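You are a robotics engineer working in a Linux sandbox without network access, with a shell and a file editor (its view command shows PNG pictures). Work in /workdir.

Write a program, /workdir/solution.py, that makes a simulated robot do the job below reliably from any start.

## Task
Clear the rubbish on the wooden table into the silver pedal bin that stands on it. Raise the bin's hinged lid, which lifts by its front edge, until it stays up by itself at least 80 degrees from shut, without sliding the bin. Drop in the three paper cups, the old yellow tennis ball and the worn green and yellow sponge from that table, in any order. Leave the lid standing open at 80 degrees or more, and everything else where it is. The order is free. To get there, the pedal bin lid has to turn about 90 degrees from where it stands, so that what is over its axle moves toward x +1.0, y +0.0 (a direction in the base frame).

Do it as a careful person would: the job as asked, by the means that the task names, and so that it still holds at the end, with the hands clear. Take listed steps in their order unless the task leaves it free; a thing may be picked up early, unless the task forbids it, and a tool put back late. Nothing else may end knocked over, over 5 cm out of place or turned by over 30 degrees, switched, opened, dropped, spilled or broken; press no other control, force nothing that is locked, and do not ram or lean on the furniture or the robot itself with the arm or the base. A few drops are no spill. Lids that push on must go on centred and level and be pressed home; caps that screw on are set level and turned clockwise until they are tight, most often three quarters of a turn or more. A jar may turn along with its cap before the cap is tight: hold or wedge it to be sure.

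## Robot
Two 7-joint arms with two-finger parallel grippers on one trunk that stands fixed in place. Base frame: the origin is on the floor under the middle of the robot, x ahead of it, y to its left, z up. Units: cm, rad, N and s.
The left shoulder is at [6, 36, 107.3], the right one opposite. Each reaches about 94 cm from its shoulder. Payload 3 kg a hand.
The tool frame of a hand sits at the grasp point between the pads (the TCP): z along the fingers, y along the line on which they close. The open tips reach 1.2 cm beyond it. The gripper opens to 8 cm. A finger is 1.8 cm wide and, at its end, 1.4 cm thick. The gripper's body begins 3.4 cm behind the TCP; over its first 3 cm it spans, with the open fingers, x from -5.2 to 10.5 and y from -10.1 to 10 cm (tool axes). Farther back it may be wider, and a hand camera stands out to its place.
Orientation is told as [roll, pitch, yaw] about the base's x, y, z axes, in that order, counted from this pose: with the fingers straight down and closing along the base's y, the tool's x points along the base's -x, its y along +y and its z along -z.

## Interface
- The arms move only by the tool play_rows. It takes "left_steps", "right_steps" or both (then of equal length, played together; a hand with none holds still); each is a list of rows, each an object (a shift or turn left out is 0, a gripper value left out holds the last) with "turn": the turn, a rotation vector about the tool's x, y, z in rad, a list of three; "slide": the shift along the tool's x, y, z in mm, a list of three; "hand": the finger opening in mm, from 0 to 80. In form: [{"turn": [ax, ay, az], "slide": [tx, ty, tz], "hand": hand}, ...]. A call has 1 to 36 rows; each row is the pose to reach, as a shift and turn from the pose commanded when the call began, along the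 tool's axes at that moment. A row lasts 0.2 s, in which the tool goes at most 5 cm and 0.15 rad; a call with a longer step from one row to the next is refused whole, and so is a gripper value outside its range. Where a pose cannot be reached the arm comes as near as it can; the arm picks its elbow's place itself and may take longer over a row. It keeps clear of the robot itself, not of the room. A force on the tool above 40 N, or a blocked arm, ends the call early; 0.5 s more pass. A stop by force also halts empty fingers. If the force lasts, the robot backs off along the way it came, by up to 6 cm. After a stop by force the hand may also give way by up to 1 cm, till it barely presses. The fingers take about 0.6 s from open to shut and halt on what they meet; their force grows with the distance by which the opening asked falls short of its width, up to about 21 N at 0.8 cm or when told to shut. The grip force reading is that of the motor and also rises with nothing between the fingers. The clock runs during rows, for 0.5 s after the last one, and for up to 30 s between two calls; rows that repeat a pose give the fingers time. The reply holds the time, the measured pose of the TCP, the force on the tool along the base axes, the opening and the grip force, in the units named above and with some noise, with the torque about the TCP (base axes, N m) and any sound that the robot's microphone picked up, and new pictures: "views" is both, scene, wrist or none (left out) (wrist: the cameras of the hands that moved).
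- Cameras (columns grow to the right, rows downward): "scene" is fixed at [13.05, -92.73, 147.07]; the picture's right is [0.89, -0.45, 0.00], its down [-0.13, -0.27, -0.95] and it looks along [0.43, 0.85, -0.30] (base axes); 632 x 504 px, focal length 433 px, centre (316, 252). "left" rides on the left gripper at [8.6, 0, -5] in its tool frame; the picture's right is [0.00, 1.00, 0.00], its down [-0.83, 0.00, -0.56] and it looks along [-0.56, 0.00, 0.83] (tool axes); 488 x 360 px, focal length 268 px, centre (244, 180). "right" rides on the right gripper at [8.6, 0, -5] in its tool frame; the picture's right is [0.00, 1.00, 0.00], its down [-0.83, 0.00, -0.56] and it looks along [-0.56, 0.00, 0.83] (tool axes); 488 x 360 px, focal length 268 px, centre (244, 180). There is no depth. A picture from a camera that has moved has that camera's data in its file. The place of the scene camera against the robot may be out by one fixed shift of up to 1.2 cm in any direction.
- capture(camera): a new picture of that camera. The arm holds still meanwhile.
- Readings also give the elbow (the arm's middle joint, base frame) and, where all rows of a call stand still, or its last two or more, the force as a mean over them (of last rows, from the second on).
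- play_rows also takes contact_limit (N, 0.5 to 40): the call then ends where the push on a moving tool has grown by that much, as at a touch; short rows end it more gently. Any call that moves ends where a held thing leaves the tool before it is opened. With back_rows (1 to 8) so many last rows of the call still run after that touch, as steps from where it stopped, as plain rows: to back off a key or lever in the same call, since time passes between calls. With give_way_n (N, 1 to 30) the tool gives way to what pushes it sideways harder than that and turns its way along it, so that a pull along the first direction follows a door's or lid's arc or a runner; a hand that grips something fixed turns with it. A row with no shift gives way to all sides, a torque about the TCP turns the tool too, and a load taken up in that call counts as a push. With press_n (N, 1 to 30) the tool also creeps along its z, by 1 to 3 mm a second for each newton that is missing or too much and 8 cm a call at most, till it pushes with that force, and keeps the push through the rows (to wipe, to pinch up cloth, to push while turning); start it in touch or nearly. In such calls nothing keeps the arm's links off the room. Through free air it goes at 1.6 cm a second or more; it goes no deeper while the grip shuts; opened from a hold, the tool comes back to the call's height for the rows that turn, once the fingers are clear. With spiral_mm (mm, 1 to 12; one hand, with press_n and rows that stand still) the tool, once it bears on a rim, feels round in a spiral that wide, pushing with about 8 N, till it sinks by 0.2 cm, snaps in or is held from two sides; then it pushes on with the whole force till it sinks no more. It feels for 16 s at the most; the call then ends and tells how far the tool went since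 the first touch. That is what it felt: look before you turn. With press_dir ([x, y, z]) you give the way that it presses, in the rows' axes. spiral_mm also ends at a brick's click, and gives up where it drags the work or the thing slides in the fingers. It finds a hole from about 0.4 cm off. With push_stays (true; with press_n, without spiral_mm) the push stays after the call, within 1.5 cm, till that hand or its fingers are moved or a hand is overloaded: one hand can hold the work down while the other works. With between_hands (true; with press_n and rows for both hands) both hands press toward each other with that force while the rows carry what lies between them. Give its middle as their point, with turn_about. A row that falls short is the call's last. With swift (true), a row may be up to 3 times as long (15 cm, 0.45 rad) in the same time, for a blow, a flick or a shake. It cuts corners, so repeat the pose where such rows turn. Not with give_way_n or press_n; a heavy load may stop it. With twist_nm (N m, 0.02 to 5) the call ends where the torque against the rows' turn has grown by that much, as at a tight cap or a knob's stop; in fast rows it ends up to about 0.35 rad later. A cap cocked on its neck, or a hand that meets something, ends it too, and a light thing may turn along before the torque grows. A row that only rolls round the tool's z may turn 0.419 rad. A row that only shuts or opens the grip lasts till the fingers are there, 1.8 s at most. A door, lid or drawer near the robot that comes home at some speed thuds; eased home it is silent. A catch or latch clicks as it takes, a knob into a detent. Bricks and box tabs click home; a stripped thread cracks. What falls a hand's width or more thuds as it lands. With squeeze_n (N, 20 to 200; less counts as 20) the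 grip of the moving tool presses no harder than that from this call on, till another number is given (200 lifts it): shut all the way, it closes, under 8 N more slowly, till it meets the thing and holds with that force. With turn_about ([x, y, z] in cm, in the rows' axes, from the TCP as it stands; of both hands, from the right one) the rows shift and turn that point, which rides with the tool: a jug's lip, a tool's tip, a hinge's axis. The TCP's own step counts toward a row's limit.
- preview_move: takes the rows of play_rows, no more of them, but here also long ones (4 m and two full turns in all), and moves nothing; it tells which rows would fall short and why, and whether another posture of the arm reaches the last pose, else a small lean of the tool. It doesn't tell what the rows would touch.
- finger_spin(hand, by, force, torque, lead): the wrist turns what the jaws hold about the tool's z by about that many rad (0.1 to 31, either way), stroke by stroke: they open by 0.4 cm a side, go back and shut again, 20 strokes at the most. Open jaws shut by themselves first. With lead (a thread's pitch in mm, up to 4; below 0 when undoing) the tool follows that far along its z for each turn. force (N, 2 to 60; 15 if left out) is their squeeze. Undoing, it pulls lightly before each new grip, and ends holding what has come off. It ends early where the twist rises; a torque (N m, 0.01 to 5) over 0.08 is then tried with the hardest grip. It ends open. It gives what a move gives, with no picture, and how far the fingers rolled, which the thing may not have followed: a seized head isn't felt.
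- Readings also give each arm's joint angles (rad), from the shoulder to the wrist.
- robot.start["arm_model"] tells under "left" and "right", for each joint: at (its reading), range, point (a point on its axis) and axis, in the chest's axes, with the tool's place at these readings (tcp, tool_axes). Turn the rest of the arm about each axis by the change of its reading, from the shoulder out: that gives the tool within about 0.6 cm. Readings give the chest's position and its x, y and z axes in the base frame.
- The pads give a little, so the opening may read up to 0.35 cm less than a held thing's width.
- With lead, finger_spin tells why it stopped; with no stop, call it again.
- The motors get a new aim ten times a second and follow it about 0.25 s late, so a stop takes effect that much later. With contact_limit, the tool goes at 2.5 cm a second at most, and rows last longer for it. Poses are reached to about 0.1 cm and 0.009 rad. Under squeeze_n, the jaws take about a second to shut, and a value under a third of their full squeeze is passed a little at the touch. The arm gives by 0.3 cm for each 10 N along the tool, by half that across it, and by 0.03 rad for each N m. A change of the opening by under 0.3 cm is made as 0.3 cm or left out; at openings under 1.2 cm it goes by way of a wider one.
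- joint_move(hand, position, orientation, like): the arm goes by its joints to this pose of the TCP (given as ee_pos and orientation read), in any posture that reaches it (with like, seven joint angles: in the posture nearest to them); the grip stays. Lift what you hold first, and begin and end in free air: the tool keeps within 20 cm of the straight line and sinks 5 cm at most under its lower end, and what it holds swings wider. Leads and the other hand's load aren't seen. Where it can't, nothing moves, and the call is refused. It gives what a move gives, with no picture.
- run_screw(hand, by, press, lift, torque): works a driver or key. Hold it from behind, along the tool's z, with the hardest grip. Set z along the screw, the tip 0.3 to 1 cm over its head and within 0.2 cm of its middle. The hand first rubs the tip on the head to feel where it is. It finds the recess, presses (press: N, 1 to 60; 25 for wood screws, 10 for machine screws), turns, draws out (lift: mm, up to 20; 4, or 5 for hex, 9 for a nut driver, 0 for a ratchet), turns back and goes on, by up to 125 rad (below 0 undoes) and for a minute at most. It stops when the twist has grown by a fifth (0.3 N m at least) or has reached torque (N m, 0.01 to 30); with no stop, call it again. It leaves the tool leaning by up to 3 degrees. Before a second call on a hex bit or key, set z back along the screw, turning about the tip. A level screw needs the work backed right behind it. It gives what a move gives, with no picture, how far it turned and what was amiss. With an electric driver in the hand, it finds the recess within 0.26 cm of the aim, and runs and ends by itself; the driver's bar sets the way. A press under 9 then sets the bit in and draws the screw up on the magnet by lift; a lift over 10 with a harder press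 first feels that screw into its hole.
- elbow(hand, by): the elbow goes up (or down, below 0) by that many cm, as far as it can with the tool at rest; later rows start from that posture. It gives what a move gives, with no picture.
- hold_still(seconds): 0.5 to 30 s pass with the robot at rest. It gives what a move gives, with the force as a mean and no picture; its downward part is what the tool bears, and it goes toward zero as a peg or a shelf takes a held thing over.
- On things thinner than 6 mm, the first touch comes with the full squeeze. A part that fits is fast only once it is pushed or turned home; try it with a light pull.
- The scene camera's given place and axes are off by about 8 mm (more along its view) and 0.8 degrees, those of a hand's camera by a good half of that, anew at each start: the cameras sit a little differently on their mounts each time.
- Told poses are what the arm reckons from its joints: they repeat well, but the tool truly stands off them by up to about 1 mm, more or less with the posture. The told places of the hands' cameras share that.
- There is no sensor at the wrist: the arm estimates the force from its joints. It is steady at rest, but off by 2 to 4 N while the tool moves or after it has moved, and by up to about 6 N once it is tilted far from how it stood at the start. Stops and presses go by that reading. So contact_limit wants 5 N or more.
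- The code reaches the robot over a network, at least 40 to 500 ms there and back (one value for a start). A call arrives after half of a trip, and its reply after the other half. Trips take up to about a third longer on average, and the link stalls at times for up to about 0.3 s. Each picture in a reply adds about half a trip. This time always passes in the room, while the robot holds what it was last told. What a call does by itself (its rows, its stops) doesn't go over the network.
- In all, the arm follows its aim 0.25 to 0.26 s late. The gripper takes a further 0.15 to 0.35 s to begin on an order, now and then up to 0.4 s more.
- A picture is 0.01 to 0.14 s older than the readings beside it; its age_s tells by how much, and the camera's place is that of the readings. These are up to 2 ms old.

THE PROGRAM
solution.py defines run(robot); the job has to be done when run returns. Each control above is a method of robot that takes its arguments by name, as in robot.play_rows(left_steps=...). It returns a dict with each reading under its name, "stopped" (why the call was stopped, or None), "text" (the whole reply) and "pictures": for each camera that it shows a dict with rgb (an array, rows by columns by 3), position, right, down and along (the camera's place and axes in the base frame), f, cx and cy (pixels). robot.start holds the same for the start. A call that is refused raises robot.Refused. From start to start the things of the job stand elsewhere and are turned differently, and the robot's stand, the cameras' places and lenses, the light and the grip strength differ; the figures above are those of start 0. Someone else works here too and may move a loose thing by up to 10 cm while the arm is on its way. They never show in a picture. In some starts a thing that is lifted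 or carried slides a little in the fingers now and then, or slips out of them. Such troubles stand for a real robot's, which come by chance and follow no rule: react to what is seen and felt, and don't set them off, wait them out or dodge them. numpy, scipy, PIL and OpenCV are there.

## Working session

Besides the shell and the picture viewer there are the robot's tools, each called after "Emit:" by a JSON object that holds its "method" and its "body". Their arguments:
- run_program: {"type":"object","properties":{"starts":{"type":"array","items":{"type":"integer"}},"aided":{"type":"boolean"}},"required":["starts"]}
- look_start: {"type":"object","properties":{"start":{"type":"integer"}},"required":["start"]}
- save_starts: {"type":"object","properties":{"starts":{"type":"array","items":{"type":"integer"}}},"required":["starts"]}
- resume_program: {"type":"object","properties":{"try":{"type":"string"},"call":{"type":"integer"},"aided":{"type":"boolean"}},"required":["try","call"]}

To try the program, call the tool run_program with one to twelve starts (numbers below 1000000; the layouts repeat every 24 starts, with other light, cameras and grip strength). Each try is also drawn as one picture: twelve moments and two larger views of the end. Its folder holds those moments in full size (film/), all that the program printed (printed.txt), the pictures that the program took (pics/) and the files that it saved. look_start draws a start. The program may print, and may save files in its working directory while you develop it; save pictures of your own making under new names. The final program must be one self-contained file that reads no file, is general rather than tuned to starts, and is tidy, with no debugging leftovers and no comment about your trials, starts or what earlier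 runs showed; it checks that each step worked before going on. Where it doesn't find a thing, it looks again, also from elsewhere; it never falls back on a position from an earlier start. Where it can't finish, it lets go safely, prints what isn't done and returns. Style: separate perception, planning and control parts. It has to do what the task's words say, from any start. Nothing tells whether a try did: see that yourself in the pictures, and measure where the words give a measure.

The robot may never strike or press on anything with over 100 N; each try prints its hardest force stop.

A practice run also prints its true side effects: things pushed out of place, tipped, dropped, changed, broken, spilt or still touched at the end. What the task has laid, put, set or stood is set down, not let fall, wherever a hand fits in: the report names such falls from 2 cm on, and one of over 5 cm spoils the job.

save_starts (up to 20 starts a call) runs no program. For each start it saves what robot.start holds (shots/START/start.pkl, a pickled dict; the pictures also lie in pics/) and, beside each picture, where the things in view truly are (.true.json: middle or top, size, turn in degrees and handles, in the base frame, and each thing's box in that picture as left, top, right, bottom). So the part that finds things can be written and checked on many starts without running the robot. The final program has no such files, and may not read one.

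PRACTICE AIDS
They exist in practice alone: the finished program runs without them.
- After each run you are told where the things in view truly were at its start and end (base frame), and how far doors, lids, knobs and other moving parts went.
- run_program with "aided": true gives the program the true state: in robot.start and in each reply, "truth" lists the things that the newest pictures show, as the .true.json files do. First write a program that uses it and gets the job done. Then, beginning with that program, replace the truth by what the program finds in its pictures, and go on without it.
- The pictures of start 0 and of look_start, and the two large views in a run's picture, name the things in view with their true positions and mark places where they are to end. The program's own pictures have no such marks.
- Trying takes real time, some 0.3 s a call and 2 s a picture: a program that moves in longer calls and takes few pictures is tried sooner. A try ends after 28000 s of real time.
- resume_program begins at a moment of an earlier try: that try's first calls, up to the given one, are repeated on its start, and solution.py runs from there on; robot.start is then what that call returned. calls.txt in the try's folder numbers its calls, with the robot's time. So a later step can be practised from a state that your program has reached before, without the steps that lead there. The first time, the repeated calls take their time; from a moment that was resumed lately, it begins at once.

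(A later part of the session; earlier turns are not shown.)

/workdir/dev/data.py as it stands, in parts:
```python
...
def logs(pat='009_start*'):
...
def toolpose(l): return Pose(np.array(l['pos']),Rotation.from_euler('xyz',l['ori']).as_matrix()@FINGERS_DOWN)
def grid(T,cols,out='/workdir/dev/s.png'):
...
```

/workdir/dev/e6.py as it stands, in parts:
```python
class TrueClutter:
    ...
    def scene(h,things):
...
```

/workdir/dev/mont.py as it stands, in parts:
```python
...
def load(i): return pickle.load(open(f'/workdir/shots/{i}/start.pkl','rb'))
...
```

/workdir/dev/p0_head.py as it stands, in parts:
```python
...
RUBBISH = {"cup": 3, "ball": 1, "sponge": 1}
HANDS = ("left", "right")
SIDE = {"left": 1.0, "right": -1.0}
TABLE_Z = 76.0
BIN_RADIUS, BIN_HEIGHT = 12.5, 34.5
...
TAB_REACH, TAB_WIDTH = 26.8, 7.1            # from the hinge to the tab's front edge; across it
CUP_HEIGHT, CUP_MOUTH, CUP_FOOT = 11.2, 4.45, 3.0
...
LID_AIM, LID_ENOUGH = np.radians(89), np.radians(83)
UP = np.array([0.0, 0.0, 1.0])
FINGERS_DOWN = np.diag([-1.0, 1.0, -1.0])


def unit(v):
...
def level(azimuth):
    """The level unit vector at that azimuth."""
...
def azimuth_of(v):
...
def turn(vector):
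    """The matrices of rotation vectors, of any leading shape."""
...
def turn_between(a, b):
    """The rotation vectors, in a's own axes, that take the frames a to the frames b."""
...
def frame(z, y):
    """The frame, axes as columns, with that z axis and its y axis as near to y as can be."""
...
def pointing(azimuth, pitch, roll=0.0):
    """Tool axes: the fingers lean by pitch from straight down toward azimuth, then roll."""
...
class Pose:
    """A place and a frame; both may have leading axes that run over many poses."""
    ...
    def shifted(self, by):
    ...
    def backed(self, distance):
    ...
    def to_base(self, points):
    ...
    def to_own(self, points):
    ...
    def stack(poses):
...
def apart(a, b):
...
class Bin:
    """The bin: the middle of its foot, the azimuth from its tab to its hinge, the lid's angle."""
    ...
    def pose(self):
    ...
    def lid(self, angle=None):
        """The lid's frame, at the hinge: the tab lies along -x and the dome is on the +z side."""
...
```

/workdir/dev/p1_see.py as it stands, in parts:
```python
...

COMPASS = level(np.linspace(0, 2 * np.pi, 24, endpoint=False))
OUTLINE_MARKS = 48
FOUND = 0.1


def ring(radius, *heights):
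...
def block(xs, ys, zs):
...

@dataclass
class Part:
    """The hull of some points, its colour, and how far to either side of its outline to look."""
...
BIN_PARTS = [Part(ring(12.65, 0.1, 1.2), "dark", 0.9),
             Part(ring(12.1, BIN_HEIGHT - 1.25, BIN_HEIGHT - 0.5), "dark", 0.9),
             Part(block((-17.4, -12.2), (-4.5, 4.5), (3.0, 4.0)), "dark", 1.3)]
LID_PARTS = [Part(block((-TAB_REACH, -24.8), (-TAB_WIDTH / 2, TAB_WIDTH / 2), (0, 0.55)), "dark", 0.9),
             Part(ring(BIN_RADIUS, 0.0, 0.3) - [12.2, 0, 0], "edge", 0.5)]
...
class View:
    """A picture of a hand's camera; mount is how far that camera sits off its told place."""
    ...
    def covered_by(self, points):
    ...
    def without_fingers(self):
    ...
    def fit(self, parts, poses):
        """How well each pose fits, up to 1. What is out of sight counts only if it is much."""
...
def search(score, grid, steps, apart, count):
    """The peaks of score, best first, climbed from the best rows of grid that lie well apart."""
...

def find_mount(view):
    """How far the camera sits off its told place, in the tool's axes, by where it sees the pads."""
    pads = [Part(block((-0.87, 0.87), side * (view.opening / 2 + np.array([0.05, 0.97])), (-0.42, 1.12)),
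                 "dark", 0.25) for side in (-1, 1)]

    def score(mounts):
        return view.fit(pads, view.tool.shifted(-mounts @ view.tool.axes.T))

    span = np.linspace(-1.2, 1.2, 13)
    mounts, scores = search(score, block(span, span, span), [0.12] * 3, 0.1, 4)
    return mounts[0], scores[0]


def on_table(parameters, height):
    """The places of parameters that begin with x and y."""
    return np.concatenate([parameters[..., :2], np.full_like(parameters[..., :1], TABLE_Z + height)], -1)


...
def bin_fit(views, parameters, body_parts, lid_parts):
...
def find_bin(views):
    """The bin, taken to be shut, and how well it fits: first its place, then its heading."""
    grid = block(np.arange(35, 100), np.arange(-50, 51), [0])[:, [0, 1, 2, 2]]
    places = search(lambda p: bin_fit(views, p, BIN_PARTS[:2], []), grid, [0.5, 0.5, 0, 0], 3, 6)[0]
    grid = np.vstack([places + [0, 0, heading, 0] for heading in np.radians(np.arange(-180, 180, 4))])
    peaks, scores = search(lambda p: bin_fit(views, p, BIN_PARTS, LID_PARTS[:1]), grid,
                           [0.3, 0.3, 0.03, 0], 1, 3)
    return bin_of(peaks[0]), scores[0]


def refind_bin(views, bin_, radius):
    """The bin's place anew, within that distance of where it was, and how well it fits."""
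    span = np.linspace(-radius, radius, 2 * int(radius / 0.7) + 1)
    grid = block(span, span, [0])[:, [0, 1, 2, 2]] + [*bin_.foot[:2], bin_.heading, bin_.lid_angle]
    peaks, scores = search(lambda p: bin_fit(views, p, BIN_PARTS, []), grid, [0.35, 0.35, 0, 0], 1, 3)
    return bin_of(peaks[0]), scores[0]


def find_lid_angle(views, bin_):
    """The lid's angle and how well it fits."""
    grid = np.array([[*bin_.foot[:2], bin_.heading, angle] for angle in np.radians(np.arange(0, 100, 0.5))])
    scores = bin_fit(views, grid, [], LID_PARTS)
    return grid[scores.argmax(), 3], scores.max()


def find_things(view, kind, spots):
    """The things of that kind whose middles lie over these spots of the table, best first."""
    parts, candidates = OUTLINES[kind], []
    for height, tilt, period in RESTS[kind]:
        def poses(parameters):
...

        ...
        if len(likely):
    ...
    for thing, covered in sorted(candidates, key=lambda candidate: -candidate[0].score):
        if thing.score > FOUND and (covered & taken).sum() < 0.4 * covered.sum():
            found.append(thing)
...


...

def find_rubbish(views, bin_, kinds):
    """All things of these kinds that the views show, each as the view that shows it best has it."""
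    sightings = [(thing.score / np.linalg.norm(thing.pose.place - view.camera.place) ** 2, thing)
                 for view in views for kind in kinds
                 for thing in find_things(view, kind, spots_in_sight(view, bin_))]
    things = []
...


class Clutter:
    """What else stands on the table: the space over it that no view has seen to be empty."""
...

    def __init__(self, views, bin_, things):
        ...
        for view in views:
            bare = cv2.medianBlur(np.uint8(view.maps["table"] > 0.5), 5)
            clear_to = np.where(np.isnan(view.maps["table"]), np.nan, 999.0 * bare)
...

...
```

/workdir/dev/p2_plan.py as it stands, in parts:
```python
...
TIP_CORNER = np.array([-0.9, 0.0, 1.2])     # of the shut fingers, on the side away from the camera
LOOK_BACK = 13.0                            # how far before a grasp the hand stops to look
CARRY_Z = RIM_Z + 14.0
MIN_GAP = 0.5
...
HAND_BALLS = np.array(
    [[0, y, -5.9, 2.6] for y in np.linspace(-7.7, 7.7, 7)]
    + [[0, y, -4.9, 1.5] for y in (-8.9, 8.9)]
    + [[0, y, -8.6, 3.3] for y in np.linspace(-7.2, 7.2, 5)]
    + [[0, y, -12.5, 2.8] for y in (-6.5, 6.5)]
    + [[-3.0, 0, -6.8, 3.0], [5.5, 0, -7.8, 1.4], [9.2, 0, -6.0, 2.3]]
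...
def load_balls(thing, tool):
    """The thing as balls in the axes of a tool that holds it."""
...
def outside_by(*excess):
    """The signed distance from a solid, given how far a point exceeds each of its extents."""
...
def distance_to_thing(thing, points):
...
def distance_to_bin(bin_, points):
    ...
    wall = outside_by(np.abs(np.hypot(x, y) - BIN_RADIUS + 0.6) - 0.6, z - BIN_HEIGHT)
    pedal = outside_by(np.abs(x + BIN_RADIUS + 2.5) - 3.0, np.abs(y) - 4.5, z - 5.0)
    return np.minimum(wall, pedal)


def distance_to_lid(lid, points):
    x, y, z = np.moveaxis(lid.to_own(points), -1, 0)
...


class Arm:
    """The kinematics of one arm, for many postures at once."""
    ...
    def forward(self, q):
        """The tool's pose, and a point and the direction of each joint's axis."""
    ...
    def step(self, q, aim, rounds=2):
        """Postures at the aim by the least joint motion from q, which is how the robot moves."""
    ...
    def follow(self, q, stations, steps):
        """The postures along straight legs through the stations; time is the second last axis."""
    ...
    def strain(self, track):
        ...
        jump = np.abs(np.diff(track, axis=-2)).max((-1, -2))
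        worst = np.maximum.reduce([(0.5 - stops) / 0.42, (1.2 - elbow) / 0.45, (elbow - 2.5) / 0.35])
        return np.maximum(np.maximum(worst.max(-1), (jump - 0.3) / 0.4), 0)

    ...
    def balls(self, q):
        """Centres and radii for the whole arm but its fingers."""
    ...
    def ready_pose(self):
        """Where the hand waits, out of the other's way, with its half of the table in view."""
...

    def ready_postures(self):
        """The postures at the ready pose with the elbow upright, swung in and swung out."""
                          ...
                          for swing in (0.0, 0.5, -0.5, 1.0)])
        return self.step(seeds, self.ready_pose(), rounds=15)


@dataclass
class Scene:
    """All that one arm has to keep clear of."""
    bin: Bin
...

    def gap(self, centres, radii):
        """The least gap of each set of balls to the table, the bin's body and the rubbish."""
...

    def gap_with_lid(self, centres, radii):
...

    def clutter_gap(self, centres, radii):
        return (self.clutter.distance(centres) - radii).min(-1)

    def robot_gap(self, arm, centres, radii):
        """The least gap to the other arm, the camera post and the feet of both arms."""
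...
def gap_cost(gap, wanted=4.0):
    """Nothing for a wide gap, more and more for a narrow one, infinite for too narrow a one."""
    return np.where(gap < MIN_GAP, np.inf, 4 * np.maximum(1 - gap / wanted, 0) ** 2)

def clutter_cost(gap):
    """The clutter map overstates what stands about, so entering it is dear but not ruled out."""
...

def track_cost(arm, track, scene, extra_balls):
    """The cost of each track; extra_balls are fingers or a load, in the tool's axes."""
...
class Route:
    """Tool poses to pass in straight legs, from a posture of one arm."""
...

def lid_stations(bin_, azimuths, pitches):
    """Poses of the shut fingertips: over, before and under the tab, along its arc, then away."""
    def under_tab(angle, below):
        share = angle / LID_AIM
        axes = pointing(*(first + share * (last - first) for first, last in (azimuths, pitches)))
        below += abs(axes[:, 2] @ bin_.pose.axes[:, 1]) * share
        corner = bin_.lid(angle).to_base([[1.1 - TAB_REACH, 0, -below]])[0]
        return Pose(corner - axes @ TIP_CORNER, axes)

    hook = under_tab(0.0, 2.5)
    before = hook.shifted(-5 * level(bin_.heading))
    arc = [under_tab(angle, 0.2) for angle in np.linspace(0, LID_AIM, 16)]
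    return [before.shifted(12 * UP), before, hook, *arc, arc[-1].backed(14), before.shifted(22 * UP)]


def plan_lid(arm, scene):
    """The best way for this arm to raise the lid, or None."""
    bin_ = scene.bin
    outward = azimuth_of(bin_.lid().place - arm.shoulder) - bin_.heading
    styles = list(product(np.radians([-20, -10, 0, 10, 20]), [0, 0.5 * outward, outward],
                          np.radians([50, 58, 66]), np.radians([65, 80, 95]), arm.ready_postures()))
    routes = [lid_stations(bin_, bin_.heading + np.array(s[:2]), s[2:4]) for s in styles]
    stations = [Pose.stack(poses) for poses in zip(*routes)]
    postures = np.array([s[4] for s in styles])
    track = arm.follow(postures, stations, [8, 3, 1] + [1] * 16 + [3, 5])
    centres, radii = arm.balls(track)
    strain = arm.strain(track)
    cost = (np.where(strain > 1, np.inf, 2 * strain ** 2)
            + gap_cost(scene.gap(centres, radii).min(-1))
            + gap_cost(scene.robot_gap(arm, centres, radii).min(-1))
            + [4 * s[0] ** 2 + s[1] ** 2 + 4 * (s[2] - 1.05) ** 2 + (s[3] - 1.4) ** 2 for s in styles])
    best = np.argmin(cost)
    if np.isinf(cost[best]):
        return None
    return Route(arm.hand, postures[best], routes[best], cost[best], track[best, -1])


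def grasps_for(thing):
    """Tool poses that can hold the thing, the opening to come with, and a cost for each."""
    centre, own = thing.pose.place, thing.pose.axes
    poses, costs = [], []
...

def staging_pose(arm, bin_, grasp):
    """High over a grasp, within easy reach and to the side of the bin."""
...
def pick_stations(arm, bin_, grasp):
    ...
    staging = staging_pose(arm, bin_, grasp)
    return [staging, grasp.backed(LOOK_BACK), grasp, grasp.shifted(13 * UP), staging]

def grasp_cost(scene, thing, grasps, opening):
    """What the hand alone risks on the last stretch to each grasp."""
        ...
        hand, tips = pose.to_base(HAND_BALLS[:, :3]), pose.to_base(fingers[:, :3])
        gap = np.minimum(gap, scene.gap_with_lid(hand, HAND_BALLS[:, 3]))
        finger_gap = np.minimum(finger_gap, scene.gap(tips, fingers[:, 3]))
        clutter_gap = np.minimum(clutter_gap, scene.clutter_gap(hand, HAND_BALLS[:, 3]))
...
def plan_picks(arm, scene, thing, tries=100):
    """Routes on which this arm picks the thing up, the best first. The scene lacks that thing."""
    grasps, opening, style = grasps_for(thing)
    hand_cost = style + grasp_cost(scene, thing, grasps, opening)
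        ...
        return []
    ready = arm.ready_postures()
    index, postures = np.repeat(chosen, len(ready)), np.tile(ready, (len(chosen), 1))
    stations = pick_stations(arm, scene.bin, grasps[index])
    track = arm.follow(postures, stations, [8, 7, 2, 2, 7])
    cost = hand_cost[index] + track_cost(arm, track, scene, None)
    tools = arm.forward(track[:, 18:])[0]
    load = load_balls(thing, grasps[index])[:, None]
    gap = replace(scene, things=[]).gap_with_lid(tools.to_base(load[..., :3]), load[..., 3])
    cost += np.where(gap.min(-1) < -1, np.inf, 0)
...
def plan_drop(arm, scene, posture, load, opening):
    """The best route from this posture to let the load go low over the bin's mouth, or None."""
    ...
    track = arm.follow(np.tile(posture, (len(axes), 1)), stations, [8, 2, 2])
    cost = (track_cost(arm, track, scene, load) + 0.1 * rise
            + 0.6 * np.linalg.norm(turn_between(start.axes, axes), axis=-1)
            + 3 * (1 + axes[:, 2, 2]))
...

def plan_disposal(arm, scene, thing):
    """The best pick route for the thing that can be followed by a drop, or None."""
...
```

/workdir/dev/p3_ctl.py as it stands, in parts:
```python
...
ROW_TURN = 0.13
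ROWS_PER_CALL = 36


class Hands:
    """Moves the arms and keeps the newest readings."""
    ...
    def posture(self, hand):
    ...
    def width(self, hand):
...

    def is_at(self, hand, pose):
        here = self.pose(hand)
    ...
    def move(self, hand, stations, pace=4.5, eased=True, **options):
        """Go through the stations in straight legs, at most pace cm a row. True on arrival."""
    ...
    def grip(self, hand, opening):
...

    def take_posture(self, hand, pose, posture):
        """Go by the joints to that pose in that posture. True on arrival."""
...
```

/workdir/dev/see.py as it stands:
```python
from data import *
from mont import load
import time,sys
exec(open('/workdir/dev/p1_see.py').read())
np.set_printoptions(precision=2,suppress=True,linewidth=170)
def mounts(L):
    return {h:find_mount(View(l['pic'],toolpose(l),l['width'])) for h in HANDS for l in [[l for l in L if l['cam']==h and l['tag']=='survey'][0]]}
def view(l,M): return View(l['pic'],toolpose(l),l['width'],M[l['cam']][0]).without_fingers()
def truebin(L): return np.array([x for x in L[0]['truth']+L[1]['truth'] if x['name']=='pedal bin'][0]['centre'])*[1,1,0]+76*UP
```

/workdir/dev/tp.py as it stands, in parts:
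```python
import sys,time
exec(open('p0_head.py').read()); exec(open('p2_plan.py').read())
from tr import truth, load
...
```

```bash
cd /workdir/dev; python3 - <<'E'
s=open('p2_plan.py').read()
s=s.replace("(elbow - 2.5) / 0.35","(elbow - 2.5) / 0.45")
s=s.replace("pedal = outside_by(np.abs(x + BIN_RADIUS + 2.5) - 3.0, np.abs(y) - 4.5, z - 5.0)","pedal = outside_by(np.abs(x + BIN_RADIUS + 2.0) - 3.0, np.abs(y) - 4.5, z - 4.3)")
a=s.index("    def gap(self"); b=s.index("    def clutter_gap")
s=s[:a]+'''    def gap(self, centres, radii, lid=True, table=True):
        """The least gap of each set of balls to the bin, its lid, the rubbish and the table."""
        distances = [distance_to_bin(self.bin, centres)]
        distances += [distance_to_thing(thing, centres) for thing in self.things]
        if lid:
            distances.append(distance_to_lid(self.bin.lid(), centres))
        if table:
            distances.append(centres[..., 2] - TABLE_Z)
        return (np.minimum.reduce(distances) - radii).min(-1)

'''+s[b:]
s=s.replace("return np.where(gap < MIN_GAP, np.inf, 4 * np.maximum(1 - gap / wanted, 0) ** 2)","return np.where(gap < MIN_GAP, np.inf, 8 * np.maximum(1 - gap / wanted, 0) ** 3)")
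a=s.index("def track_cost"); b=s.index("@dataclass\nclass Route")
s=s[:a]+'''def track_cost(arm, track, scene, lid=True):
    """What the arm risks on each track."""
    centres, radii = arm.balls(track)
    strain = arm.strain(track)
    return (np.where(strain > 1, np.inf, 2 * strain ** 2)
            + gap_cost(scene.gap(centres, radii, lid).min(-1))
            + gap_cost(scene.robot_gap(arm, centres, radii).min(-1))
            + clutter_cost(scene.clutter_gap(centres, radii).min(-1))
            + 0.1 * np.abs(np.diff(track, axis=-2)).sum(-2).max(-1))


'''+s[b:]
a=s.index("def lid_stations"); b=s.index("def staging_pose")
s=s[:a]+'''def lid_stations(bin_, azimuths, pitches):
    """Poses of the shut fingertips: over, before and under the tab, along its arc, then away."""
    def by_tab(angle, under, below):
        share = angle / LID_AIM
        axes = pointing(*(first + share * (last - first) for first, last in (azimuths, pitches)))
        below += abs(axes[:, 2] @ bin_.pose.axes[:, 1]) * share
        corner = bin_.lid(angle).to_base([[under - TAB_REACH, 0, -below]])[0]
        return Pose(corner - axes @ TIP_CORNER, axes)

    before, hook = (by_tab(bin_.lid_angle, under, 2.5) for under in (-4.0, 1.1))
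    arc = [by_tab(angle, 1.1, 0.2) for angle in np.linspace(bin_.lid_angle, LID_AIM, 16)]
    front = by_tab(0.0, -4.0, 2.5)
    over = Pose(front.place + 15 * UP, pointing(azimuths[0], 0.4))
    return [over, before, hook, *arc, arc[-1].backed(14), front.shifted(22 * UP)]


def plan_lid(arm, scene):
    """The best way for this arm to raise the lid, or None."""
    bin_ = scene.bin
    outward = azimuth_of(bin_.lid().place - arm.shoulder) - bin_.heading
    styles = list(product(np.radians([-20, -10, 0, 10, 20]), [0, 0.5 * outward, outward],
                          np.radians([50, 58, 66]), np.radians([65, 80, 95])))
    routes = [lid_stations(bin_, bin_.heading + np.array(style[:2]), style[2:]) for style in styles]
    oddness = np.array([4 * s[0] ** 2 + s[1] ** 2 + 4 * (s[2] - 1.05) ** 2 + (s[3] - 1.4) ** 2 for s in styles])
    index, postures = arm.with_each_ready_posture(range(len(routes)))
    stations = [Pose.stack(poses)[index] for poses in zip(*routes)]
    track = arm.follow(postures, stations, [8, 4, 1] + [1] * 16 + [3, 5])
    cost = oddness[index] + track_cost(arm, track, scene, lid=False)
    cost += gap_cost(scene.gap(*arm.balls(track[:, :12])).min(-1), 2.0)
    best = np.argmin(cost)
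    if np.isinf(cost[best]):
        return None
    return Route(arm.hand, postures[best], routes[index[best]], cost[best], track[best, -1])


def grasps_for(thing):
    """Tool poses that can hold the thing, a cost for each, and the opening to come with."""
    centre, own = thing.pose.place, thing.pose.axes
    opening, leans = 8.0, (0, -8, 8)
    if thing.kind == "ball":
        leans = (0, -10, 10, -20, 20)
        holds = [(centre, closing, -0.35, 0) for closing in COMPASS[:12]]
    elif thing.kind == "sponge":
        holds = [(centre + along * own[:, 0] + 0.3 * UP, turn(skew * UP) @ np.cross(UP, own[:, 0]), 0,
                  0.1 * along ** 2 + 5 * abs(skew))
                 for along, skew in product((0, -1.5, 1.5, -3, 3), (0, -0.2, 0.2))]
    elif own[2, 2] > 0.7:
        opening, leans = 4.5, (-5, -15, 5)
        holds = [(centre + (CUP_MOUTH - 0.2) * closing + CUP_HEIGHT / 2 * UP, closing, depth, cost)
                 for closing in COMPASS for depth, cost in ((2.1, 0), (1.4, 0.6))]
    elif own[2, 2] < -0.7:
        holds = [(centre + CUP_HEIGHT / 2 * UP, closing, 1.8, 0) for closing in COMPASS[:12]]
    else:
        holds = [(centre + along * own[:, 2], np.cross(UP, own[:, 2]), -0.3, cost)
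                 for along, cost in ((-3.0, 0), (-4.2, 0.5), (-1.8, 0.5))]
    return *tilted(holds, leans), opening


def tilted(holds, leans):
    """Tool poses and their costs for holds given as a point, a closing line, a depth and a cost."""
    rows = product(holds, (1, -1), np.radians(range(-50, 51, 10)), np.radians(leans))
    point, closing, depth, cost, flip, pitch, lean = map(np.array, zip(*[(*hold, *rest) for hold, *rest in rows]))
    axes = (frame(np.broadcast_to(-UP, closing.shape), flip[:, None] * closing)
            @ turn(np.outer(flip * lean, [1, 0, 0])) @ turn(np.outer(pitch, [0, 1, 0])))
    return Pose(point, axes).backed(-depth[:, None]), cost + 1.5 * pitch ** 2 + 8 * (lean - lean[0]) ** 2


'''+s[b:]
s=s.replace('''        return self.step(seeds, self.ready_pose(), rounds=15)
''','''        return self.step(seeds, self.ready_pose(), rounds=15)

    def with_each_ready_posture(self, indices):
        ready = self.ready_postures()
        return np.repeat(indices, len(ready)), np.tile(ready, (len(indices), 1))
''')
s=s.replace("gap = np.minimum(gap, scene.gap_with_lid(hand, HAND_BALLS[:, 3]))","gap = np.minimum(gap, scene.gap(hand, HAND_BALLS[:, 3]))")
s=s.replace("scene.gap(tips, fingers[:, 3]))","scene.gap(tips, fingers[:, 3], table=False))")
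s=s.replace("grasps, opening, style = grasps_for(thing)","grasps, style, opening = grasps_for(thing)")
s=s.replace('''    ready = arm.ready_postures()
    index, postures = np.repeat(chosen, len(ready)), np.tile(ready, (len(chosen), 1))
''','''    index, postures = arm.with_each_ready_posture(chosen)
''')
s=s.replace("track_cost(arm, track, scene, None)","track_cost(arm, track, scene)")
s=s.replace("replace(scene, things=[]).gap_with_lid(tools.to_base(load[..., :3]), load[..., 3])","replace(scene, things=[]).gap(tools.to_base(load[..., :3]), load[..., 3], table=False)")
s=s.replace('''    cost = (track_cost(arm, track, scene, load) + 0.1 * rise
''','''    load_gap = scene.gap(arm.forward(track)[0].to_base(load[:, :3]), load[:, 3]).min(-1)
    cost = (track_cost(arm, track, scene) + gap_cost(load_gap, 2.5) + 0.1 * rise
''')
open('p2_plan.py','w').write(s)
s=open('p1_see.py').read()
s=s.replace("COMPASS = level(np.linspace(0, 2 * np.pi, 24, endpoint=False))\n","")
s=s.replace("FOUND = 0.1\n",'FOUND = {"cup": 0.36, "ball": 0.2, "sponge": 0.45}      # the least score that counts as a find\n').replace("thing.score > FOUND","thing.score > FOUND[kind]")
open('p1_see.py','w').write(s)
s=open('p0_head.py').read()
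s=s.replace("FINGERS_DOWN = np.diag([-1.0, 1.0, -1.0])\n","FINGERS_DOWN = np.diag([-1.0, 1.0, -1.0])\nCOMPASS = np.array([[np.cos(a), np.sin(a), 0.0] for a in np.radians(range(0, 360, 15))])\n")
open('p0_head.py','w').write(s)
E
(python3 tp.py 0 1 2 3 4 5 6 7 8 9 > a.txt &) ; python3 tp.py 10 11 12 13 14 15 16 17 18 19 > b.txt; sleep 8; cat a.txt b.txt | sed 's/np.float64//g' | awk '/^[0-9]/{printf "\n"} {gsub(/ +/," "); gsub(/[\x27]/,""); gsub(/ sw-?[0-9.]+/,""); gsub(/tilt/,"t"); gsub(/[0-9.]+s$/,""); printf "%s", $0}' | tail -21
```

```text
[[-0. -0.68 -0. 1.74 -0. 2.08 0. ] [ 0.47 -0.71 -0.2 1.73 -0.15 2.1 0.24] [-0.47 -0.71 0.2 1.73 0.15 2.1 -0.24] [ 0.7 -0.74 -0.28 1.73 -0.22 2.13 0.37]] [[ 0. -0.68 -0. 1.74 0. 2.08 -0. ] [ 0.47 -0.71 -0.2 1.73 -0.15 2.1 0.24] [-0.47 -0.71 0.2 1.73 0.15 2.1 -0.24] [ 0.7 -0.74 -0.28 1.73 -0.22 2.13 0.37]] [[ -7.3 36.01 137.09] [ -5.99 43.96 136.58] [ -6. 28.06 136.58] [ -4.3 47.81 135.92]]
0 [ 75. -10.] lid [(2.8), (0.6)]  sponge [47.1 26.5] [l c2.3 t0, r c1.1 t10]  cup [60.1 23.6] [l c1.6 t5, r c0.8 t11]  cup [ 65.1 -37.1] [l c6.2 t30, r c0.7 t5]  ball [78.4 22.4] [l c1.8 t10, r c7.2 t44]  cup [ 79.7 -35.8] [None, r c0.8 t5] 
1 [65. 10.] lid [(0.7), (0.7)]  sponge [36.2 23.2] [l c2.1 t20, r c1.2 t10]  cup [ 70.5 -18.7] [l c1.3 t21, r c0.7 t5]  cup [72.9 37.2] [l c0.5 t5, None]  cup [83.8 -1.3] [None, r c4.1 t40]  ball [84.6 35.8] [l c0.8 t10, None] 
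2 [ 60. -15.] lid [(0.6), (1.7)]  sponge [32.9 12.4] [l c2.2 t20, r c0.8 t0]  cup [49.3 12.9] [l c0.8 t5, r c0.6 t5]  cup [ 51. -34.] [l c4.2 t5, r c0.6 t11]  ball [72.4 7.6] [l c1.1 t0, r c1.8 t30]  cup [ 84. -34.6] [None, r c1.0 t21] 
3 [65. -5.] lid [(0.5), (0.5)]  sponge [33.7 2.9] [l c1.1 t10, r c0.8 t0]  cup [ 50.8 -29.8] [l c0.6 t11, r c0.8 t5]  cup [51.3 20.8] [l c0.8 t5, r c0.5 t5]  ball [66.3 27.5] [l c1.0 t10, r c5.2 t28]  cup [ 84.8 -32.5] [None, r c0.6 t11] 
4 [65. 5.] lid [(0.5), (0.5)]  sponge [31.3 34.8] [l c2.8 t30, r c4.0 t10]  cup [52.4 35.5] [l c0.5 t5, r c1.3 t21]  cup [ 54.2 -26. ] [l c0.6 t11, r c0.6 t5]  cup [ 84.4 -21.2] [None, r c0.7 t11]  ball [85.3 35.9] [l c1.4 t14, None] 
5 [70. -5.] lid [(0.7), (0.5)]  sponge [38.2 -9.7] [l c1.1 t0, r c1.0 t10]  cup [ 56.7 -30.5] [l c1.2 t21, r c0.7 t5]  cup [61.2 23.6] [l c1.1 t5, r c0.8 t21]  cup [ 85.6 -32.6] [None, r c0.8 t5]  ball [87.4 16.1] [l c2.6 t31, None] 
6 [70. 10.] lid [(0.5), (1.3)]  sponge [38.9 24.5] [l c2.2 t10, r c1.2 t10]  cup [55.6 40.3] [l c0.7 t5, r c4.7 t50]  cup [ 61.2 -10.7] [l c0.5 t5, r c1.0 t5]  cup [83.8 -9.9] [None, r c1.2 t11]  ball [84. 29.1] [l c2.1 t40, None] 
7 [60. -5.] lid [(0.6), (0.7)]  sponge [37.7 2.4] [l c1.1 t10, r c0.8 t10]  cup [50.6 27.3] [l c0.5 t5, r c0.6 t11]  cup [ 54.8 -27.4] [l c1.3 t11, r c0.4 t5]  ball [75.1 13.4] [l c1.7 t30, None]  cup [ 76.2 -28.5] [None, r c0.6 t11] 
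8 [65. 0.] lid [(0.5), (0.5)]  sponge [33.4 19.1] [l c1.7 t20, r c0.9 t10]  cup [ 54.4 -20.9] [l c0.5 t5, r c0.5 t5]  cup [55.2 21.5] [l c0.5 t5, r c0.5 t5]  ball [66.8 18.3] [l c2.0 t22, None]  cup [ 75.3 -22.3] [None, r c0.7 t11] 
9 [70. 5.] lid [(0.5), (0.7)]  sponge [38.3 27.8] [l c2.1 t10, r c1.1 t10]  cup [ 56.9 -24. ] [l c0.6 t11, r c0.8 t5]  cup [57.9 40.6] [l c0.7 t5, r c3.3 t30]  ball [78. 38.7] [l c1.3 t22, None]  cup [ 84.6 -22.2] [None, r c0.8 t11] 
10 [60. -5.] lid [(0.6), (0.7)]  sponge [29.1 2.4] [l c1.1 t20, r c0.8 t10]  cup [ 46.2 -29.5] [l c0.5 t11, r c0.9 t5]  cup [60.3 26.6] [l c1.0 t5, r c0.9 t21]  ball [81.1 14.8] [l c1.0 t20, None]  cup [ 85.4 -34. ] [None, r c0.5 t11] 
11 [60. -5.] lid [(0.6), (0.7)]  sponge [28.9 -0.1] [l c0.9 t10, r c1.0 t10]  ball [46.3 31.6] [l c1.1 t0, r c0.9 t10]  cup [ 51.7 -25.2] [l c0.8 t21, r c0.4 t5]  cup [52.2 15.3] [l c0.5 t5, r c0.6 t11]  cup [ 67. -28.6] [None, r c0.6 t5] 
12 [65. 0.] lid [(0.5), (0.5)]  sponge [28.4 34.1] [l c5.8 t40, None]  cup [50.5 38.5] [l c0.9 t5, r c1.6 t30]  cup [ 60.2 -24.1] [l c0.8 t11, r c0.5 t5]  ball [68.6 20.1] [l c2.0 t22, None]  cup [ 72.4 -22.8] [None, r c0.4 t5] 
13 [75. 5.] lid [(0.6), (2.6)]  sponge [53.8 11.8] [l c8.2 t40, r c9.1 t20]  ball [61.4 41. ] [l c1.0 t0, None]  cup [ 61.5 -26.2] [l c1.1 t21, r c1.0 t5]  cup [ 76. -21.3] [l c12.0 t50, r c1.0 t5]  cup [87.4 28.7] [l c0.9 t21, None] 
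14 [ 65. -10.] lid [(0.7), (0.7)]  sponge [53.6 25.7] [l c1.6 t10, r c5.8 t0]  cup [54.2 10.6] [l c0.9 t5, r c0.5 t5]  cup [ 56.1 -31.8] [l c2.0 t21, r c0.6 t5]  ball [70.1 13.5] [l c1.1 t0, r c2.2 t41]  cup [ 88.9 -28. ] [None, r c2.1 t40] 
15 [65. 0.] lid [(0.5), (0.5)]  ball [52.7 38.1] [l c0.8 t0, r c4.1 t36]  cup [ 58.2 -29.7] [l c1.0 t21, r c0.5 t5]  sponge [59.7 22. ] [l c1.9 t0, r c13.5 t0]  cup [71.9 28.6] [l c0.4 t5, None]  cup [ 81.2 -26. ] [None, r c0.6 t5] 
16 [60. -5.] lid [(0.6), (0.7)]  sponge [ 34.4 -14.3] [l c0.8 t0, r c1.8 t10]  cup [46.1 33.6] [l c0.7 t11, r c0.7 t11]  cup [ 61.7 -35.6] [l c11.0 t50, r c0.9 t11]  ball [66.6 29.7] [l c1.1 t20, None]  cup [ 80.7 -32.5] [None, r c0.5 t5] 
17 [60. 10.] lid [(1.1), (0.8)]  sponge [34.4 11.9] [l c1.8 t10, r c0.7 t0]  cup [ 47.5 -21.9] [l c0.6 t5, r c1.0 t21]  cup [51.6 40.4] [l c0.5 t5, r c2.9 t30]  cup [ 59.6 -18.7] [l c0.5 t5, r c0.9 t5]  ball [64.2 40.8] [l c0.9 t0, None] 
18 [60. 15.] lid [(1.7), (0.6)]  sponge [26.6 23.4] [l c3.6 t30, r c3.1 t10]  cup [47.9 42. ] [l c0.8 t5, r c2.7 t40]  cup [50.7 -9. ] [l c0.5 t5, r c0.7 t5]  cup [68.8 -7. ] [l c0.7 t5, r c0.9 t5]  ball [82.2 40.9] [l c1.3 t20, None] 
19 [60. -5.] lid [(0.6), (0.7)]  sponge [28.9 26.6] [l c7.4 t40, r c1.8 t10]  cup [45.9 26.9] [l c0.6 t11, r c0.5 t5]  ball [60.6 21.6] [l c1.3 t0, r c1.1 t14]  cup [ 68.9 -29.7] [None, r c0.6 t5]  cup [ 83.5 -23.5] [None, r c1.4 t21] 
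```

```bash
cd /workdir/dev; python3 - <<'E'
s=open('p1_see.py').read()
a=s.index("def find_mount"); b=s.index("def on_table")
s=s[:a]+'''def find_mount(views):
    """How far a camera sits off its told place, in the tool's axes, by where it sees the finger pads."""
    def pads(view):
        across = view.opening / 2 + np.array([0.05, 0.97])
        return [Part(block((-0.87, 0.87), side * across, (-0.42, 1.12)), "dark", 0.25) for side in (-1, 1)]

    def score(mounts):
        return sum(view.fit(pads(view), view.tool.shifted(-mounts @ view.tool.axes.T)) for view in views)

    span = np.linspace(-1.4, 1.4, 15)
    return search(score, block(span, span, span), [0.12] * 3, 0.1, 4)[0][0]


'''+s[b:]
s=s.replace("lambda p: bin_fit(views, p, BIN_PARTS, []), grid, [0.35, 0.35, 0, 0], 1, 3)","lambda p: bin_fit(views, p, BIN_PARTS, LID_PARTS[:1]), grid,\n                           [0.35, 0.35, 0, 0], 1, 3)")
s=s.replace('''def find_things(view''','''def mouth_is_open(views, bin_):
    """Whether the black inside of the bin shows where the shut lid would be."""
    mouth = bin_.pose.to_base(ring(BIN_RADIUS - 2, BIN_HEIGHT))
    return np.nanmedian(np.concatenate([view.maps["dark"][view.covered_by(mouth)] for view in views])) > 1.5


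def find_things(view''')
open('p1_see.py','w').write(s)

s=open('p2_plan.py').read()
a=s.index("def plan_disposal")
s=s[:a]+'''def plan_disposal(arm, scene, thing, skip=0):
    """The best pick route for the thing, after so many are skipped, that a drop can follow, or None."""
    routes = plan_picks(arm, scene, thing)
    for route in routes[skip:] + routes[:skip]:
        drop = plan_drop(arm, scene, route.end_posture, load_balls(thing, route.stations[2]), route.opening)
        if drop:
            return replace(route, cost=route.cost + drop.cost)
    return None


def following(pose, thing, seen):
    """The pose carried along from where the thing was to where it is seen, or None if that is far."""
    changes = [seen.pose.axes @ thing.pose.axes.T]
    if thing.kind == "sponge":
        changes.append(turn(np.pi * UP) @ changes[0])
    change = max(changes, key=np.trace)
    if apart(thing, seen) > 2.5 or np.linalg.norm(turn_between(np.eye(3), change)) > 0.3:
        return None
    return Pose(seen.pose.place + change @ (pose.place - thing.pose.place), change @ pose.axes)
'''
open('p2_plan.py','w').write(s)

s=open('p3_ctl.py').read()
s=s.replace('''    def is_at(self''','''    def picture(self, hand):
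        return self.robot.capture(camera=hand)["pictures"][hand]

    def is_at(self''')
s=s.replace('''    def take_posture''','''    def holds_something(self, hand):
        """Shut the fingers and tell whether anything keeps them apart."""
        self.grip(hand, 0.0)
        return self.width(hand) > EMPTY_WIDTH

    def take_posture''')
s=s.replace("ROWS_PER_CALL = 36\n","ROWS_PER_CALL = 36\nEMPTY_WIDTH = 0.1\n")
open('p3_ctl.py','w').write(s)
s=open('see.py').read()
s=s.replace("{h:find_mount(View(l['pic'],toolpose(l),l['width']))","{h:(find_mount([View(l['pic'],toolpose(l),l['width'])]),0)")
open('see.py','w').write(s)
E
cat > p4_job.py <<'E'
# ======================================================================================
# The job
# ======================================================================================

OPEN = 8.0
TOUCH = 8.0                 # N; a careful move ends at this push
LID_TRIES, PICK_TRIES = 4, 20
BIN_FOUND = 0.15


class Setback(Exception):
    """A step has not worked out: the hand is to withdraw, and the table to be looked at afresh."""


class Job:
    def __init__(self, robot):
        self.hands = Hands(robot)
        self.arms = {hand: Arm(hand, robot.start) for hand in HANDS}
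        self.mounts = {}
        self.bin, self.things, self.clutter = None, [], None
        self.seen_closely = []
        self.due = dict(RUBBISH)
        self.failures = []
        self.way_out = []

    def run(self):
        """Do the job and return what is left undone, in words."""
        for hand in HANDS:
            self.calibrate(hand)
        if not self.locate_bin():
            return ["the bin was not found, so nothing was moved"]
        if not self.open_lid():
            return ["the lid could not be raised, so the rubbish is still on the table"]
        self.clear_table()
        undone = [f"{count} x {kind} not put into the bin" for kind, count in self.due.items() if count > 0]
        undone += [f"a {thing.kind} is still on the table" for thing in self.things if self.due[thing.kind] <= 0]
        return undone + ([] if self.open_lid() else ["the lid does not stand open"])

    # Moving

    def go(self, hand, stations, way_out, **options):
        """Move, keeping the stations by which the hand would get clear from this stretch."""
        self.way_out = way_out
        if not self.hands.move(hand, stations, **options):
            raise Setback(f"the {hand} hand did not get where it was sent")

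    def set_out(self, route):
        if not self.hands.take_posture(route.hand, self.arms[route.hand].ready_pose(), route.posture):
            raise Setback(f"the {route.hand} arm did not take its posture")

    def withdraw(self, hand):
        """Go by the way out to the ready pose."""
        arm = self.arms[hand]
        self.hands.move(hand, self.way_out)
        self.way_out = []
        self.hands.move(hand, [arm.ready_pose()], opening=OPEN)
        self.hands.take_posture(hand, arm.ready_pose(), arm.ready_postures()[0])

    def attempt(self, step, route, *arguments):
        """Carry out a step along a route and withdraw. True if the step worked."""
        try:
            self.set_out(route)
            step(route, *arguments)
            return True
        except Setback as setback:
            print(f"Setback: {setback}.")
            return False
        finally:
            self.withdraw(route.hand)

    def scene(self, hand, without=None):
        other = HANDS[1 - HANDS.index(hand)]
        return Scene(self.bin, [thing for thing in self.things if thing is not without], self.clutter,
                     self.arms[other].balls(self.hands.posture(other)))

    # Looking

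    def view(self, hand):
        return View(self.hands.picture(hand), self.hands.pose(hand), self.hands.width(hand),
                    self.mounts.get(hand, np.zeros(3)))

    def look(self, hand):
        return self.view(hand).without_fingers()

    def calibrate(self, hand):
        first = self.view(hand)
        self.withdraw(hand)
        self.mounts[hand] = find_mount([first, self.view(hand)])

    def look_from(self, hand, poses):
        views = []
        for pose in poses:
            self.hands.move(hand, [pose])
            views.append(self.look(hand))
        self.withdraw(hand)
        return views

    def table_views(self, widely=False):
        views = [self.look(hand) for hand in HANDS]
        for hand in HANDS if widely else ():
            views += self.look_from(hand, self.arms[hand].search_poses())
        return views

    def locate_bin(self):
        for widely in (False, True):
            self.bin, score = find_bin(self.table_views(widely))
            if score > BIN_FOUND:
                return True
        return False

    def survey(self, widely=False):
        """Find anew where the bin, the rubbish and the clutter are. Returns the views."""
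        views = self.table_views(widely)
        bin_, score = refind_bin(views[:2], self.bin, 11)
        if score > BIN_FOUND and np.linalg.norm(bin_.foot - self.bin.foot) > 2:
            self.bin = bin_
        self.things = [next((close for close in reversed(self.seen_closely)
                             if following(thing.pose, thing, close) and apart(thing, close) < 1.5), thing)
                       for thing in find_rubbish(views, self.bin)]
        self.clutter = Clutter(views[:2], self.bin, self.things)
        return views

    def measure_lid(self):
        views = []
        for hand, arm in self.arms.items():
            place = arm.ready_pose().place
            views += self.look_from(hand, [Pose(place, pointing(azimuth_of(self.bin.lid().place - place), 0.45))])
        angle = find_lid_angle(views, self.bin)
        self.bin = replace(self.bin, lid_angle=angle)
        print(f"The lid stands at {np.degrees(angle):.0f} degrees.")

    # The lid

    def open_lid(self):
        """See to it that the lid stands open. True if it does."""
        tried = []
        self.measure_lid()
        while self.bin.lid_angle < LID_ENOUGH and len(tried) < LID_TRIES:
            self.survey()
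            routes = [route for hand, arm in self.arms.items() if (route := plan_lid(arm, self.scene(hand)))]
            if not routes:
                break
            route = min(routes, key=lambda route: route.cost + 3 * tried.count(route.hand))
            tried.append(route.hand)
            self.attempt(self.raise_lid, route)
            self.measure_lid()
        return self.bin.lid_angle >= LID_ENOUGH

    def raise_lid(self, route):
        """Hook the shut fingertips under the lid's tab and carry it along its arc."""
        hand, over = route.hand, route.stations[0]
        self.go(hand, [over], [], opening=0.0)
        bin_, score = refind_bin([self.look(hand)], self.bin, 2.5)
        shift = bin_.foot - self.bin.foot
        if score < BIN_FOUND / 2 or np.linalg.norm(shift) > 2.5:
            raise Setback("the bin is not where it was seen before")
        self.bin = bin_
        before, hook, *arc, backed, clear = (station.shifted(shift) for station in route.stations[1:])
        self.go(hand, [before], [over])
        self.go(hand, [hook], [before, over], contact_limit=TOUCH)
        if not self.hands.move(hand, arc, pace=1.5, eased=False):
            self.way_out = [self.hands.pose(hand).backed(10), clear]
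            raise Setback("the lid did not go all the way")
        self.way_out = [backed, clear]

    # The rubbish

    def clear_table(self):
        """Dispose of one thing after another until a survey shows no more that can be reached."""
        for _ in range(PICK_TRIES):
            if not mouth_is_open(self.survey(), self.bin) and not self.open_lid():
                return
            choice = self.choose()
            if not choice and max(self.due.values()) > 0:
                self.survey(widely=True)
                choice = self.choose()
            if not choice:
                return
            route, thing = choice
            if not self.attempt(self.dispose_of, route, thing):
                self.failures.append((route.hand, thing))
        self.survey()

    def failures_at(self, thing, hands=HANDS):
        return sum(hand in hands and apart(thing, other) < 2.5 for hand, other in self.failures)

    def choose(self):
        """The next thing, from the front of the table to the back, and a route for it; or None."""
        for thing in sorted(self.things, key=lambda thing: (self.failures_at(thing), thing.pose.place[0])):
            routes = [plan_disposal(arm, self.scene(hand, thing), thing, self.failures_at(thing, [hand]))
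                      for hand, arm in self.arms.items()]
            if any(routes) and self.failures_at(thing) < 5:
                return min(filter(None, routes), key=lambda route: route.cost
                           + 2 * self.failures_at(thing, [route.hand])), thing
        return None

    def approach(self, route, thing):
        """Bring the fingers to the thing, looking twice on the way. Returns the thing and the grasp."""
        hand, (staging, _, grasp, *_) = route.hand, route.stations
        scene = self.scene(hand, thing)
        self.go(hand, [staging], [], opening=route.opening)
        way_out = [staging]
        for distance in (LOOK_BACK, LOOK_BACK / 2):
            self.go(hand, [grasp.backed(distance)], way_out)
            way_out = [grasp.backed(LOOK_BACK), staging]
            seen = find_again(self.look(hand), thing)
            grasp = seen and following(grasp, thing, seen)
            if not grasp:
                raise Setback(f"the {thing.kind} is not where it was seen before")
            thing = seen
            if np.isinf(grasp_cost(scene, thing, grasp, route.opening)):
                self.seen_closely.append(thing)
                raise Setback(f"there is too little room at the {thing.kind}")
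        self.go(hand, [grasp.backed(5), grasp], way_out, contact_limit=TOUCH)
        return thing, grasp

    def dispose_of(self, route, thing):
        hand, staging = route.hand, route.stations[0]
        scene = self.scene(hand, thing)
        thing, grasp = self.approach(route, thing)
        if not self.hands.holds_something(hand):
            self.hands.grip(hand, route.opening)
            raise Setback(f"the fingers missed the {thing.kind}")
        lifted, load = grasp.shifted(LIFT * UP), load_balls(thing, grasp)
        try:
            self.go(hand, [lifted], [lifted, staging], pace=3.0)
            self.go(hand, [staging], [staging])
            drop = plan_drop(self.arms[hand], scene, self.hands.posture(hand), load, route.opening)
            if not drop:
                raise Setback("there is no way to the bin")
            outside, over, release = drop.stations
            self.go(hand, [outside], [staging])
            self.go(hand, [over, release], [over, outside, staging])
            if self.hands.width(hand) <= EMPTY_WIDTH:
                raise Setback("the hand came to the bin empty")
        except Setback:
            if self.hands.holds_something(hand):
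                self.put_back(hand, lifted, grasp, route)
                raise
            if is_over_mouth(self.bin, self.hands.pose(hand).to_base(load[:, :3]).mean(0)):
                self.due[thing.kind] -= 1
            raise Setback(f"the {thing.kind} slipped out of the fingers")
        self.let_go(hand, release, over, route.opening)
        self.way_out = [outside, staging]
        self.due[thing.kind] -= 1
        print(f"Dropped a {thing.kind} into the bin.")

    def let_go(self, hand, release, over, opening):
        """Open the fingers over the bin, and again if the thing has stayed on one of them."""
        for opening in (opening, OPEN, OPEN):
            self.hands.move(hand, [release])
            self.hands.grip(hand, opening)
            self.hands.move(hand, [over])
            if not self.hands.holds_something(hand):
                return

    def put_back(self, hand, lifted, grasp, route):
        """Set what the hand holds down where it was taken from."""
        self.hands.move(hand, self.way_out + [lifted, grasp.shifted(4 * UP)])
        self.hands.move(hand, [grasp], contact_limit=TOUCH)
        self.hands.grip(hand, route.opening)
        self.way_out = [grasp.backed(LOOK_BACK), route.stations[0]]


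def run(robot):
    undone = Job(robot).run()
    print("Not done: " + "; ".join(undone) + "." if undone else "The rubbish is in the bin and the lid stands open.")
E
python3 - <<'E'
s=open('p1_see.py').read()
s=s.replace('''    """The lid's angle and how well it fits."""
''','').replace('''    scores = bin_fit(views, grid, [], LID_PARTS)
    return grid[scores.argmax(), 3], scores.max()
''','''    return grid[bin_fit(views, grid, [], LID_PARTS).argmax(), 3]
''')
s=s.replace('''def find_rubbish(views, bin_, kinds):
    """All things of these kinds that the views show, each as the view that shows it best has it."""''','''def find_rubbish(views, bin_):
    """All the rubbish that the views show, each thing as the view that shows it best has it."""''').replace("for kind in kinds\n","for kind in RUBBISH\n")
s=s.replace('''class Clutter:''','''def find_again(view, thing):
    """The thing as the view shows it near its last place, or None."""
    span = np.arange(-6, 6.1, 1.0)
    spots = block(span, span, [0]) + [*thing.pose.place[:2], 0]
    return min(find_things(view, thing.kind, spots), key=lambda seen: apart(seen, thing), default=None)


class Clutter:''')
s=s.replace('''bare = cv2.medianBlur(np.uint8(view.maps["table"] > 0.5), 5)''','''bare = cv2.medianBlur(np.uint8(view.maps["table"] > 0.5), 7)''')
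open('p1_see.py','w').write(s)
s=open('p2_plan.py').read()
s=s.replace("CARRY_Z = ","LIFT = 13.0                                 # how far a thing is lifted straight up\nCARRY_Z = ").replace("grasp.shifted(13 * UP)","grasp.shifted(LIFT * UP)")
s=s.replace('''    def ready_postures(self):''','''    def search_poses(self):
        """Poses that show the table's front edge, its side and what is behind the bin."""
        place, side = self.ready_pose().place, SIDE[self.hand]
        return [Pose(place + [8, -8 * side, -4], pointing(-0.3 * side, -0.35)),
                Pose(place + [5, 5 * side, 0], pointing(0.6 * side, 0.0)),
                Pose(place + [20, 15 * side, -5], pointing(-0.8 * side, 0.05))]

    def ready_postures(self):''')
s=s.replace('''def distance_to_lid''','''def is_over_mouth(bin_, point):
    x, y, z = bin_.pose.to_own(point)
    return np.hypot(x, y) < BIN_RADIUS - 2 and z > BIN_HEIGHT - 10


def distance_to_lid''')
open('p2_plan.py','w').write(s)
E
cat > devtail.py <<'E'


# ---- dev only
import pickle
class Spy:
    def __init__(s,robot):
        s.r=robot; s.start=robot.start; s.Refused=robot.Refused; s.n=0; s.last=robot.start; s.log=[]
    def __getattr__(s,name):
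        def call(**kw):
            s.n+=1
            try: rep=getattr(s.r,name)(**kw)
            except s.Refused as e: print('   REFUSED',s.n,name,e); raise
            if 'time_s' in rep: s.last=rep
            notes=[l for l in rep['text'].split('\n') if l and not l.startswith(('left_','right_','chest','time_s','taken')) and 'joints allow' not in l and 'every row' not in l and l!='heard: thud']
            if notes or rep['stopped']: print('   [%d %s t=%s]'%(s.n,name,s.last['time_s']),rep['stopped'],notes)
            for c,p in (rep.get('pictures') or {}).items():
                import inspect
                fs=[f.function for f in inspect.stack()]
                tag=next((t for f,t in (('calibrate','cal'),('measure_lid','lidlook'),('approach','look'),('raise_lid','overtab'),('look_from','wide'),('table_views','survey')) if f in fs),'')
                if c!='scene': s.log.append(dict(n=s.n,cam=c,pic=p,tag=tag,truth=rep.get('truth'),pos=s.last[c+'_ee_pos'],ori=s.last[c+'_orientation'],width=s.last[c+'_width']))
            return rep
        return call
_run=run
_approach=Job.approach
def approach(self,route,thing):
    t,g=_approach(self,route,thing)
    print('  ',t.kind,t.pose.place[:2].round(1),'up%.1f'%t.pose.axes[2,2],'s%.2f/%.2f'%(thing.score,t.score),'d%.1f'%apart(t,thing),route.hand,'c%.1f'%route.cost,'n',self.hands.robot.n,end=' ')
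    return t,g
Job.approach=approach
_raise=Job.raise_lid
def raise_lid(self,route):
    b=self.bin.foot; _raise(self,route); print('   bin',b[:2].round(1),self.bin.foot[:2].round(1),'%.1f'%np.degrees(self.bin.heading),route.hand)
Job.raise_lid=raise_lid
def run(robot):
    robot=Spy(robot)
    try: _run(robot); print('time',robot.last['time_s'])
    finally: pickle.dump(robot.log,open('log.pkl','wb'))
E
cat > build.sh <<'E'
#!/bin/sh
# build.sh [extra files]: concatenates the parts into solution.py
cd /workdir/dev
python3 - "$@" <<'P'
import sys
parts=[open(f).read().strip('\n') for f in ['p0_head.py','p1_see.py','p2_plan.py','p3_ctl.py','p4_job.py']+sys.argv[1:]]
src='\n\n\n'.join(parts)+'\n'; compile(src,'s','exec'); open('/workdir/solution.py','w').write(src); print(len(src.split('\n')),'lines')
P
E
chmod +x build.sh; ./build.sh devtail.py
cat > t5.py <<'E'
from see import *
for name,L in logs('009_*'):
    M=mounts(L); b=truebin(L); S=[view(l,M) for l in L if l['tag']=='survey']; B=Bin(b,0.)
    mouth=B.pose.to_base(ring(BIN_RADIUS - 2, BIN_HEIGHT))
    print(name,np.array([np.nanmedian(np.concatenate([v.maps["dark"][v.covered_by(mouth)] for v in S[i:i+2]])) for i in range(0,len(S),2)]))
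E
python3 t5.py
```

```text
1246 lines
009_start10 [-0.39  3.73  3.78  3.75  3.59  3.56  3.48]
009_start2 [-0.45  3.99  3.98  3.92  3.91  3.78  3.74]
009_start3 [-0.18  3.64  3.64  3.61  3.45  3.48  3.48  3.38]
009_start4 [-0.29  3.49  3.53  3.4   3.45  3.42  3.34]
009_start5 [-0.3   3.76  3.81  3.8   3.62  3.64  3.6 ]
009_start7 [-0.41  3.92  3.9   3.86  3.7   3.67  3.54]
009_start8 [-0.16  3.85  3.84  3.75  3.67  3.67  3.61]
009_start9 [-0.32  3.26  3.21  3.28  3.36  3.3   3.23]
```

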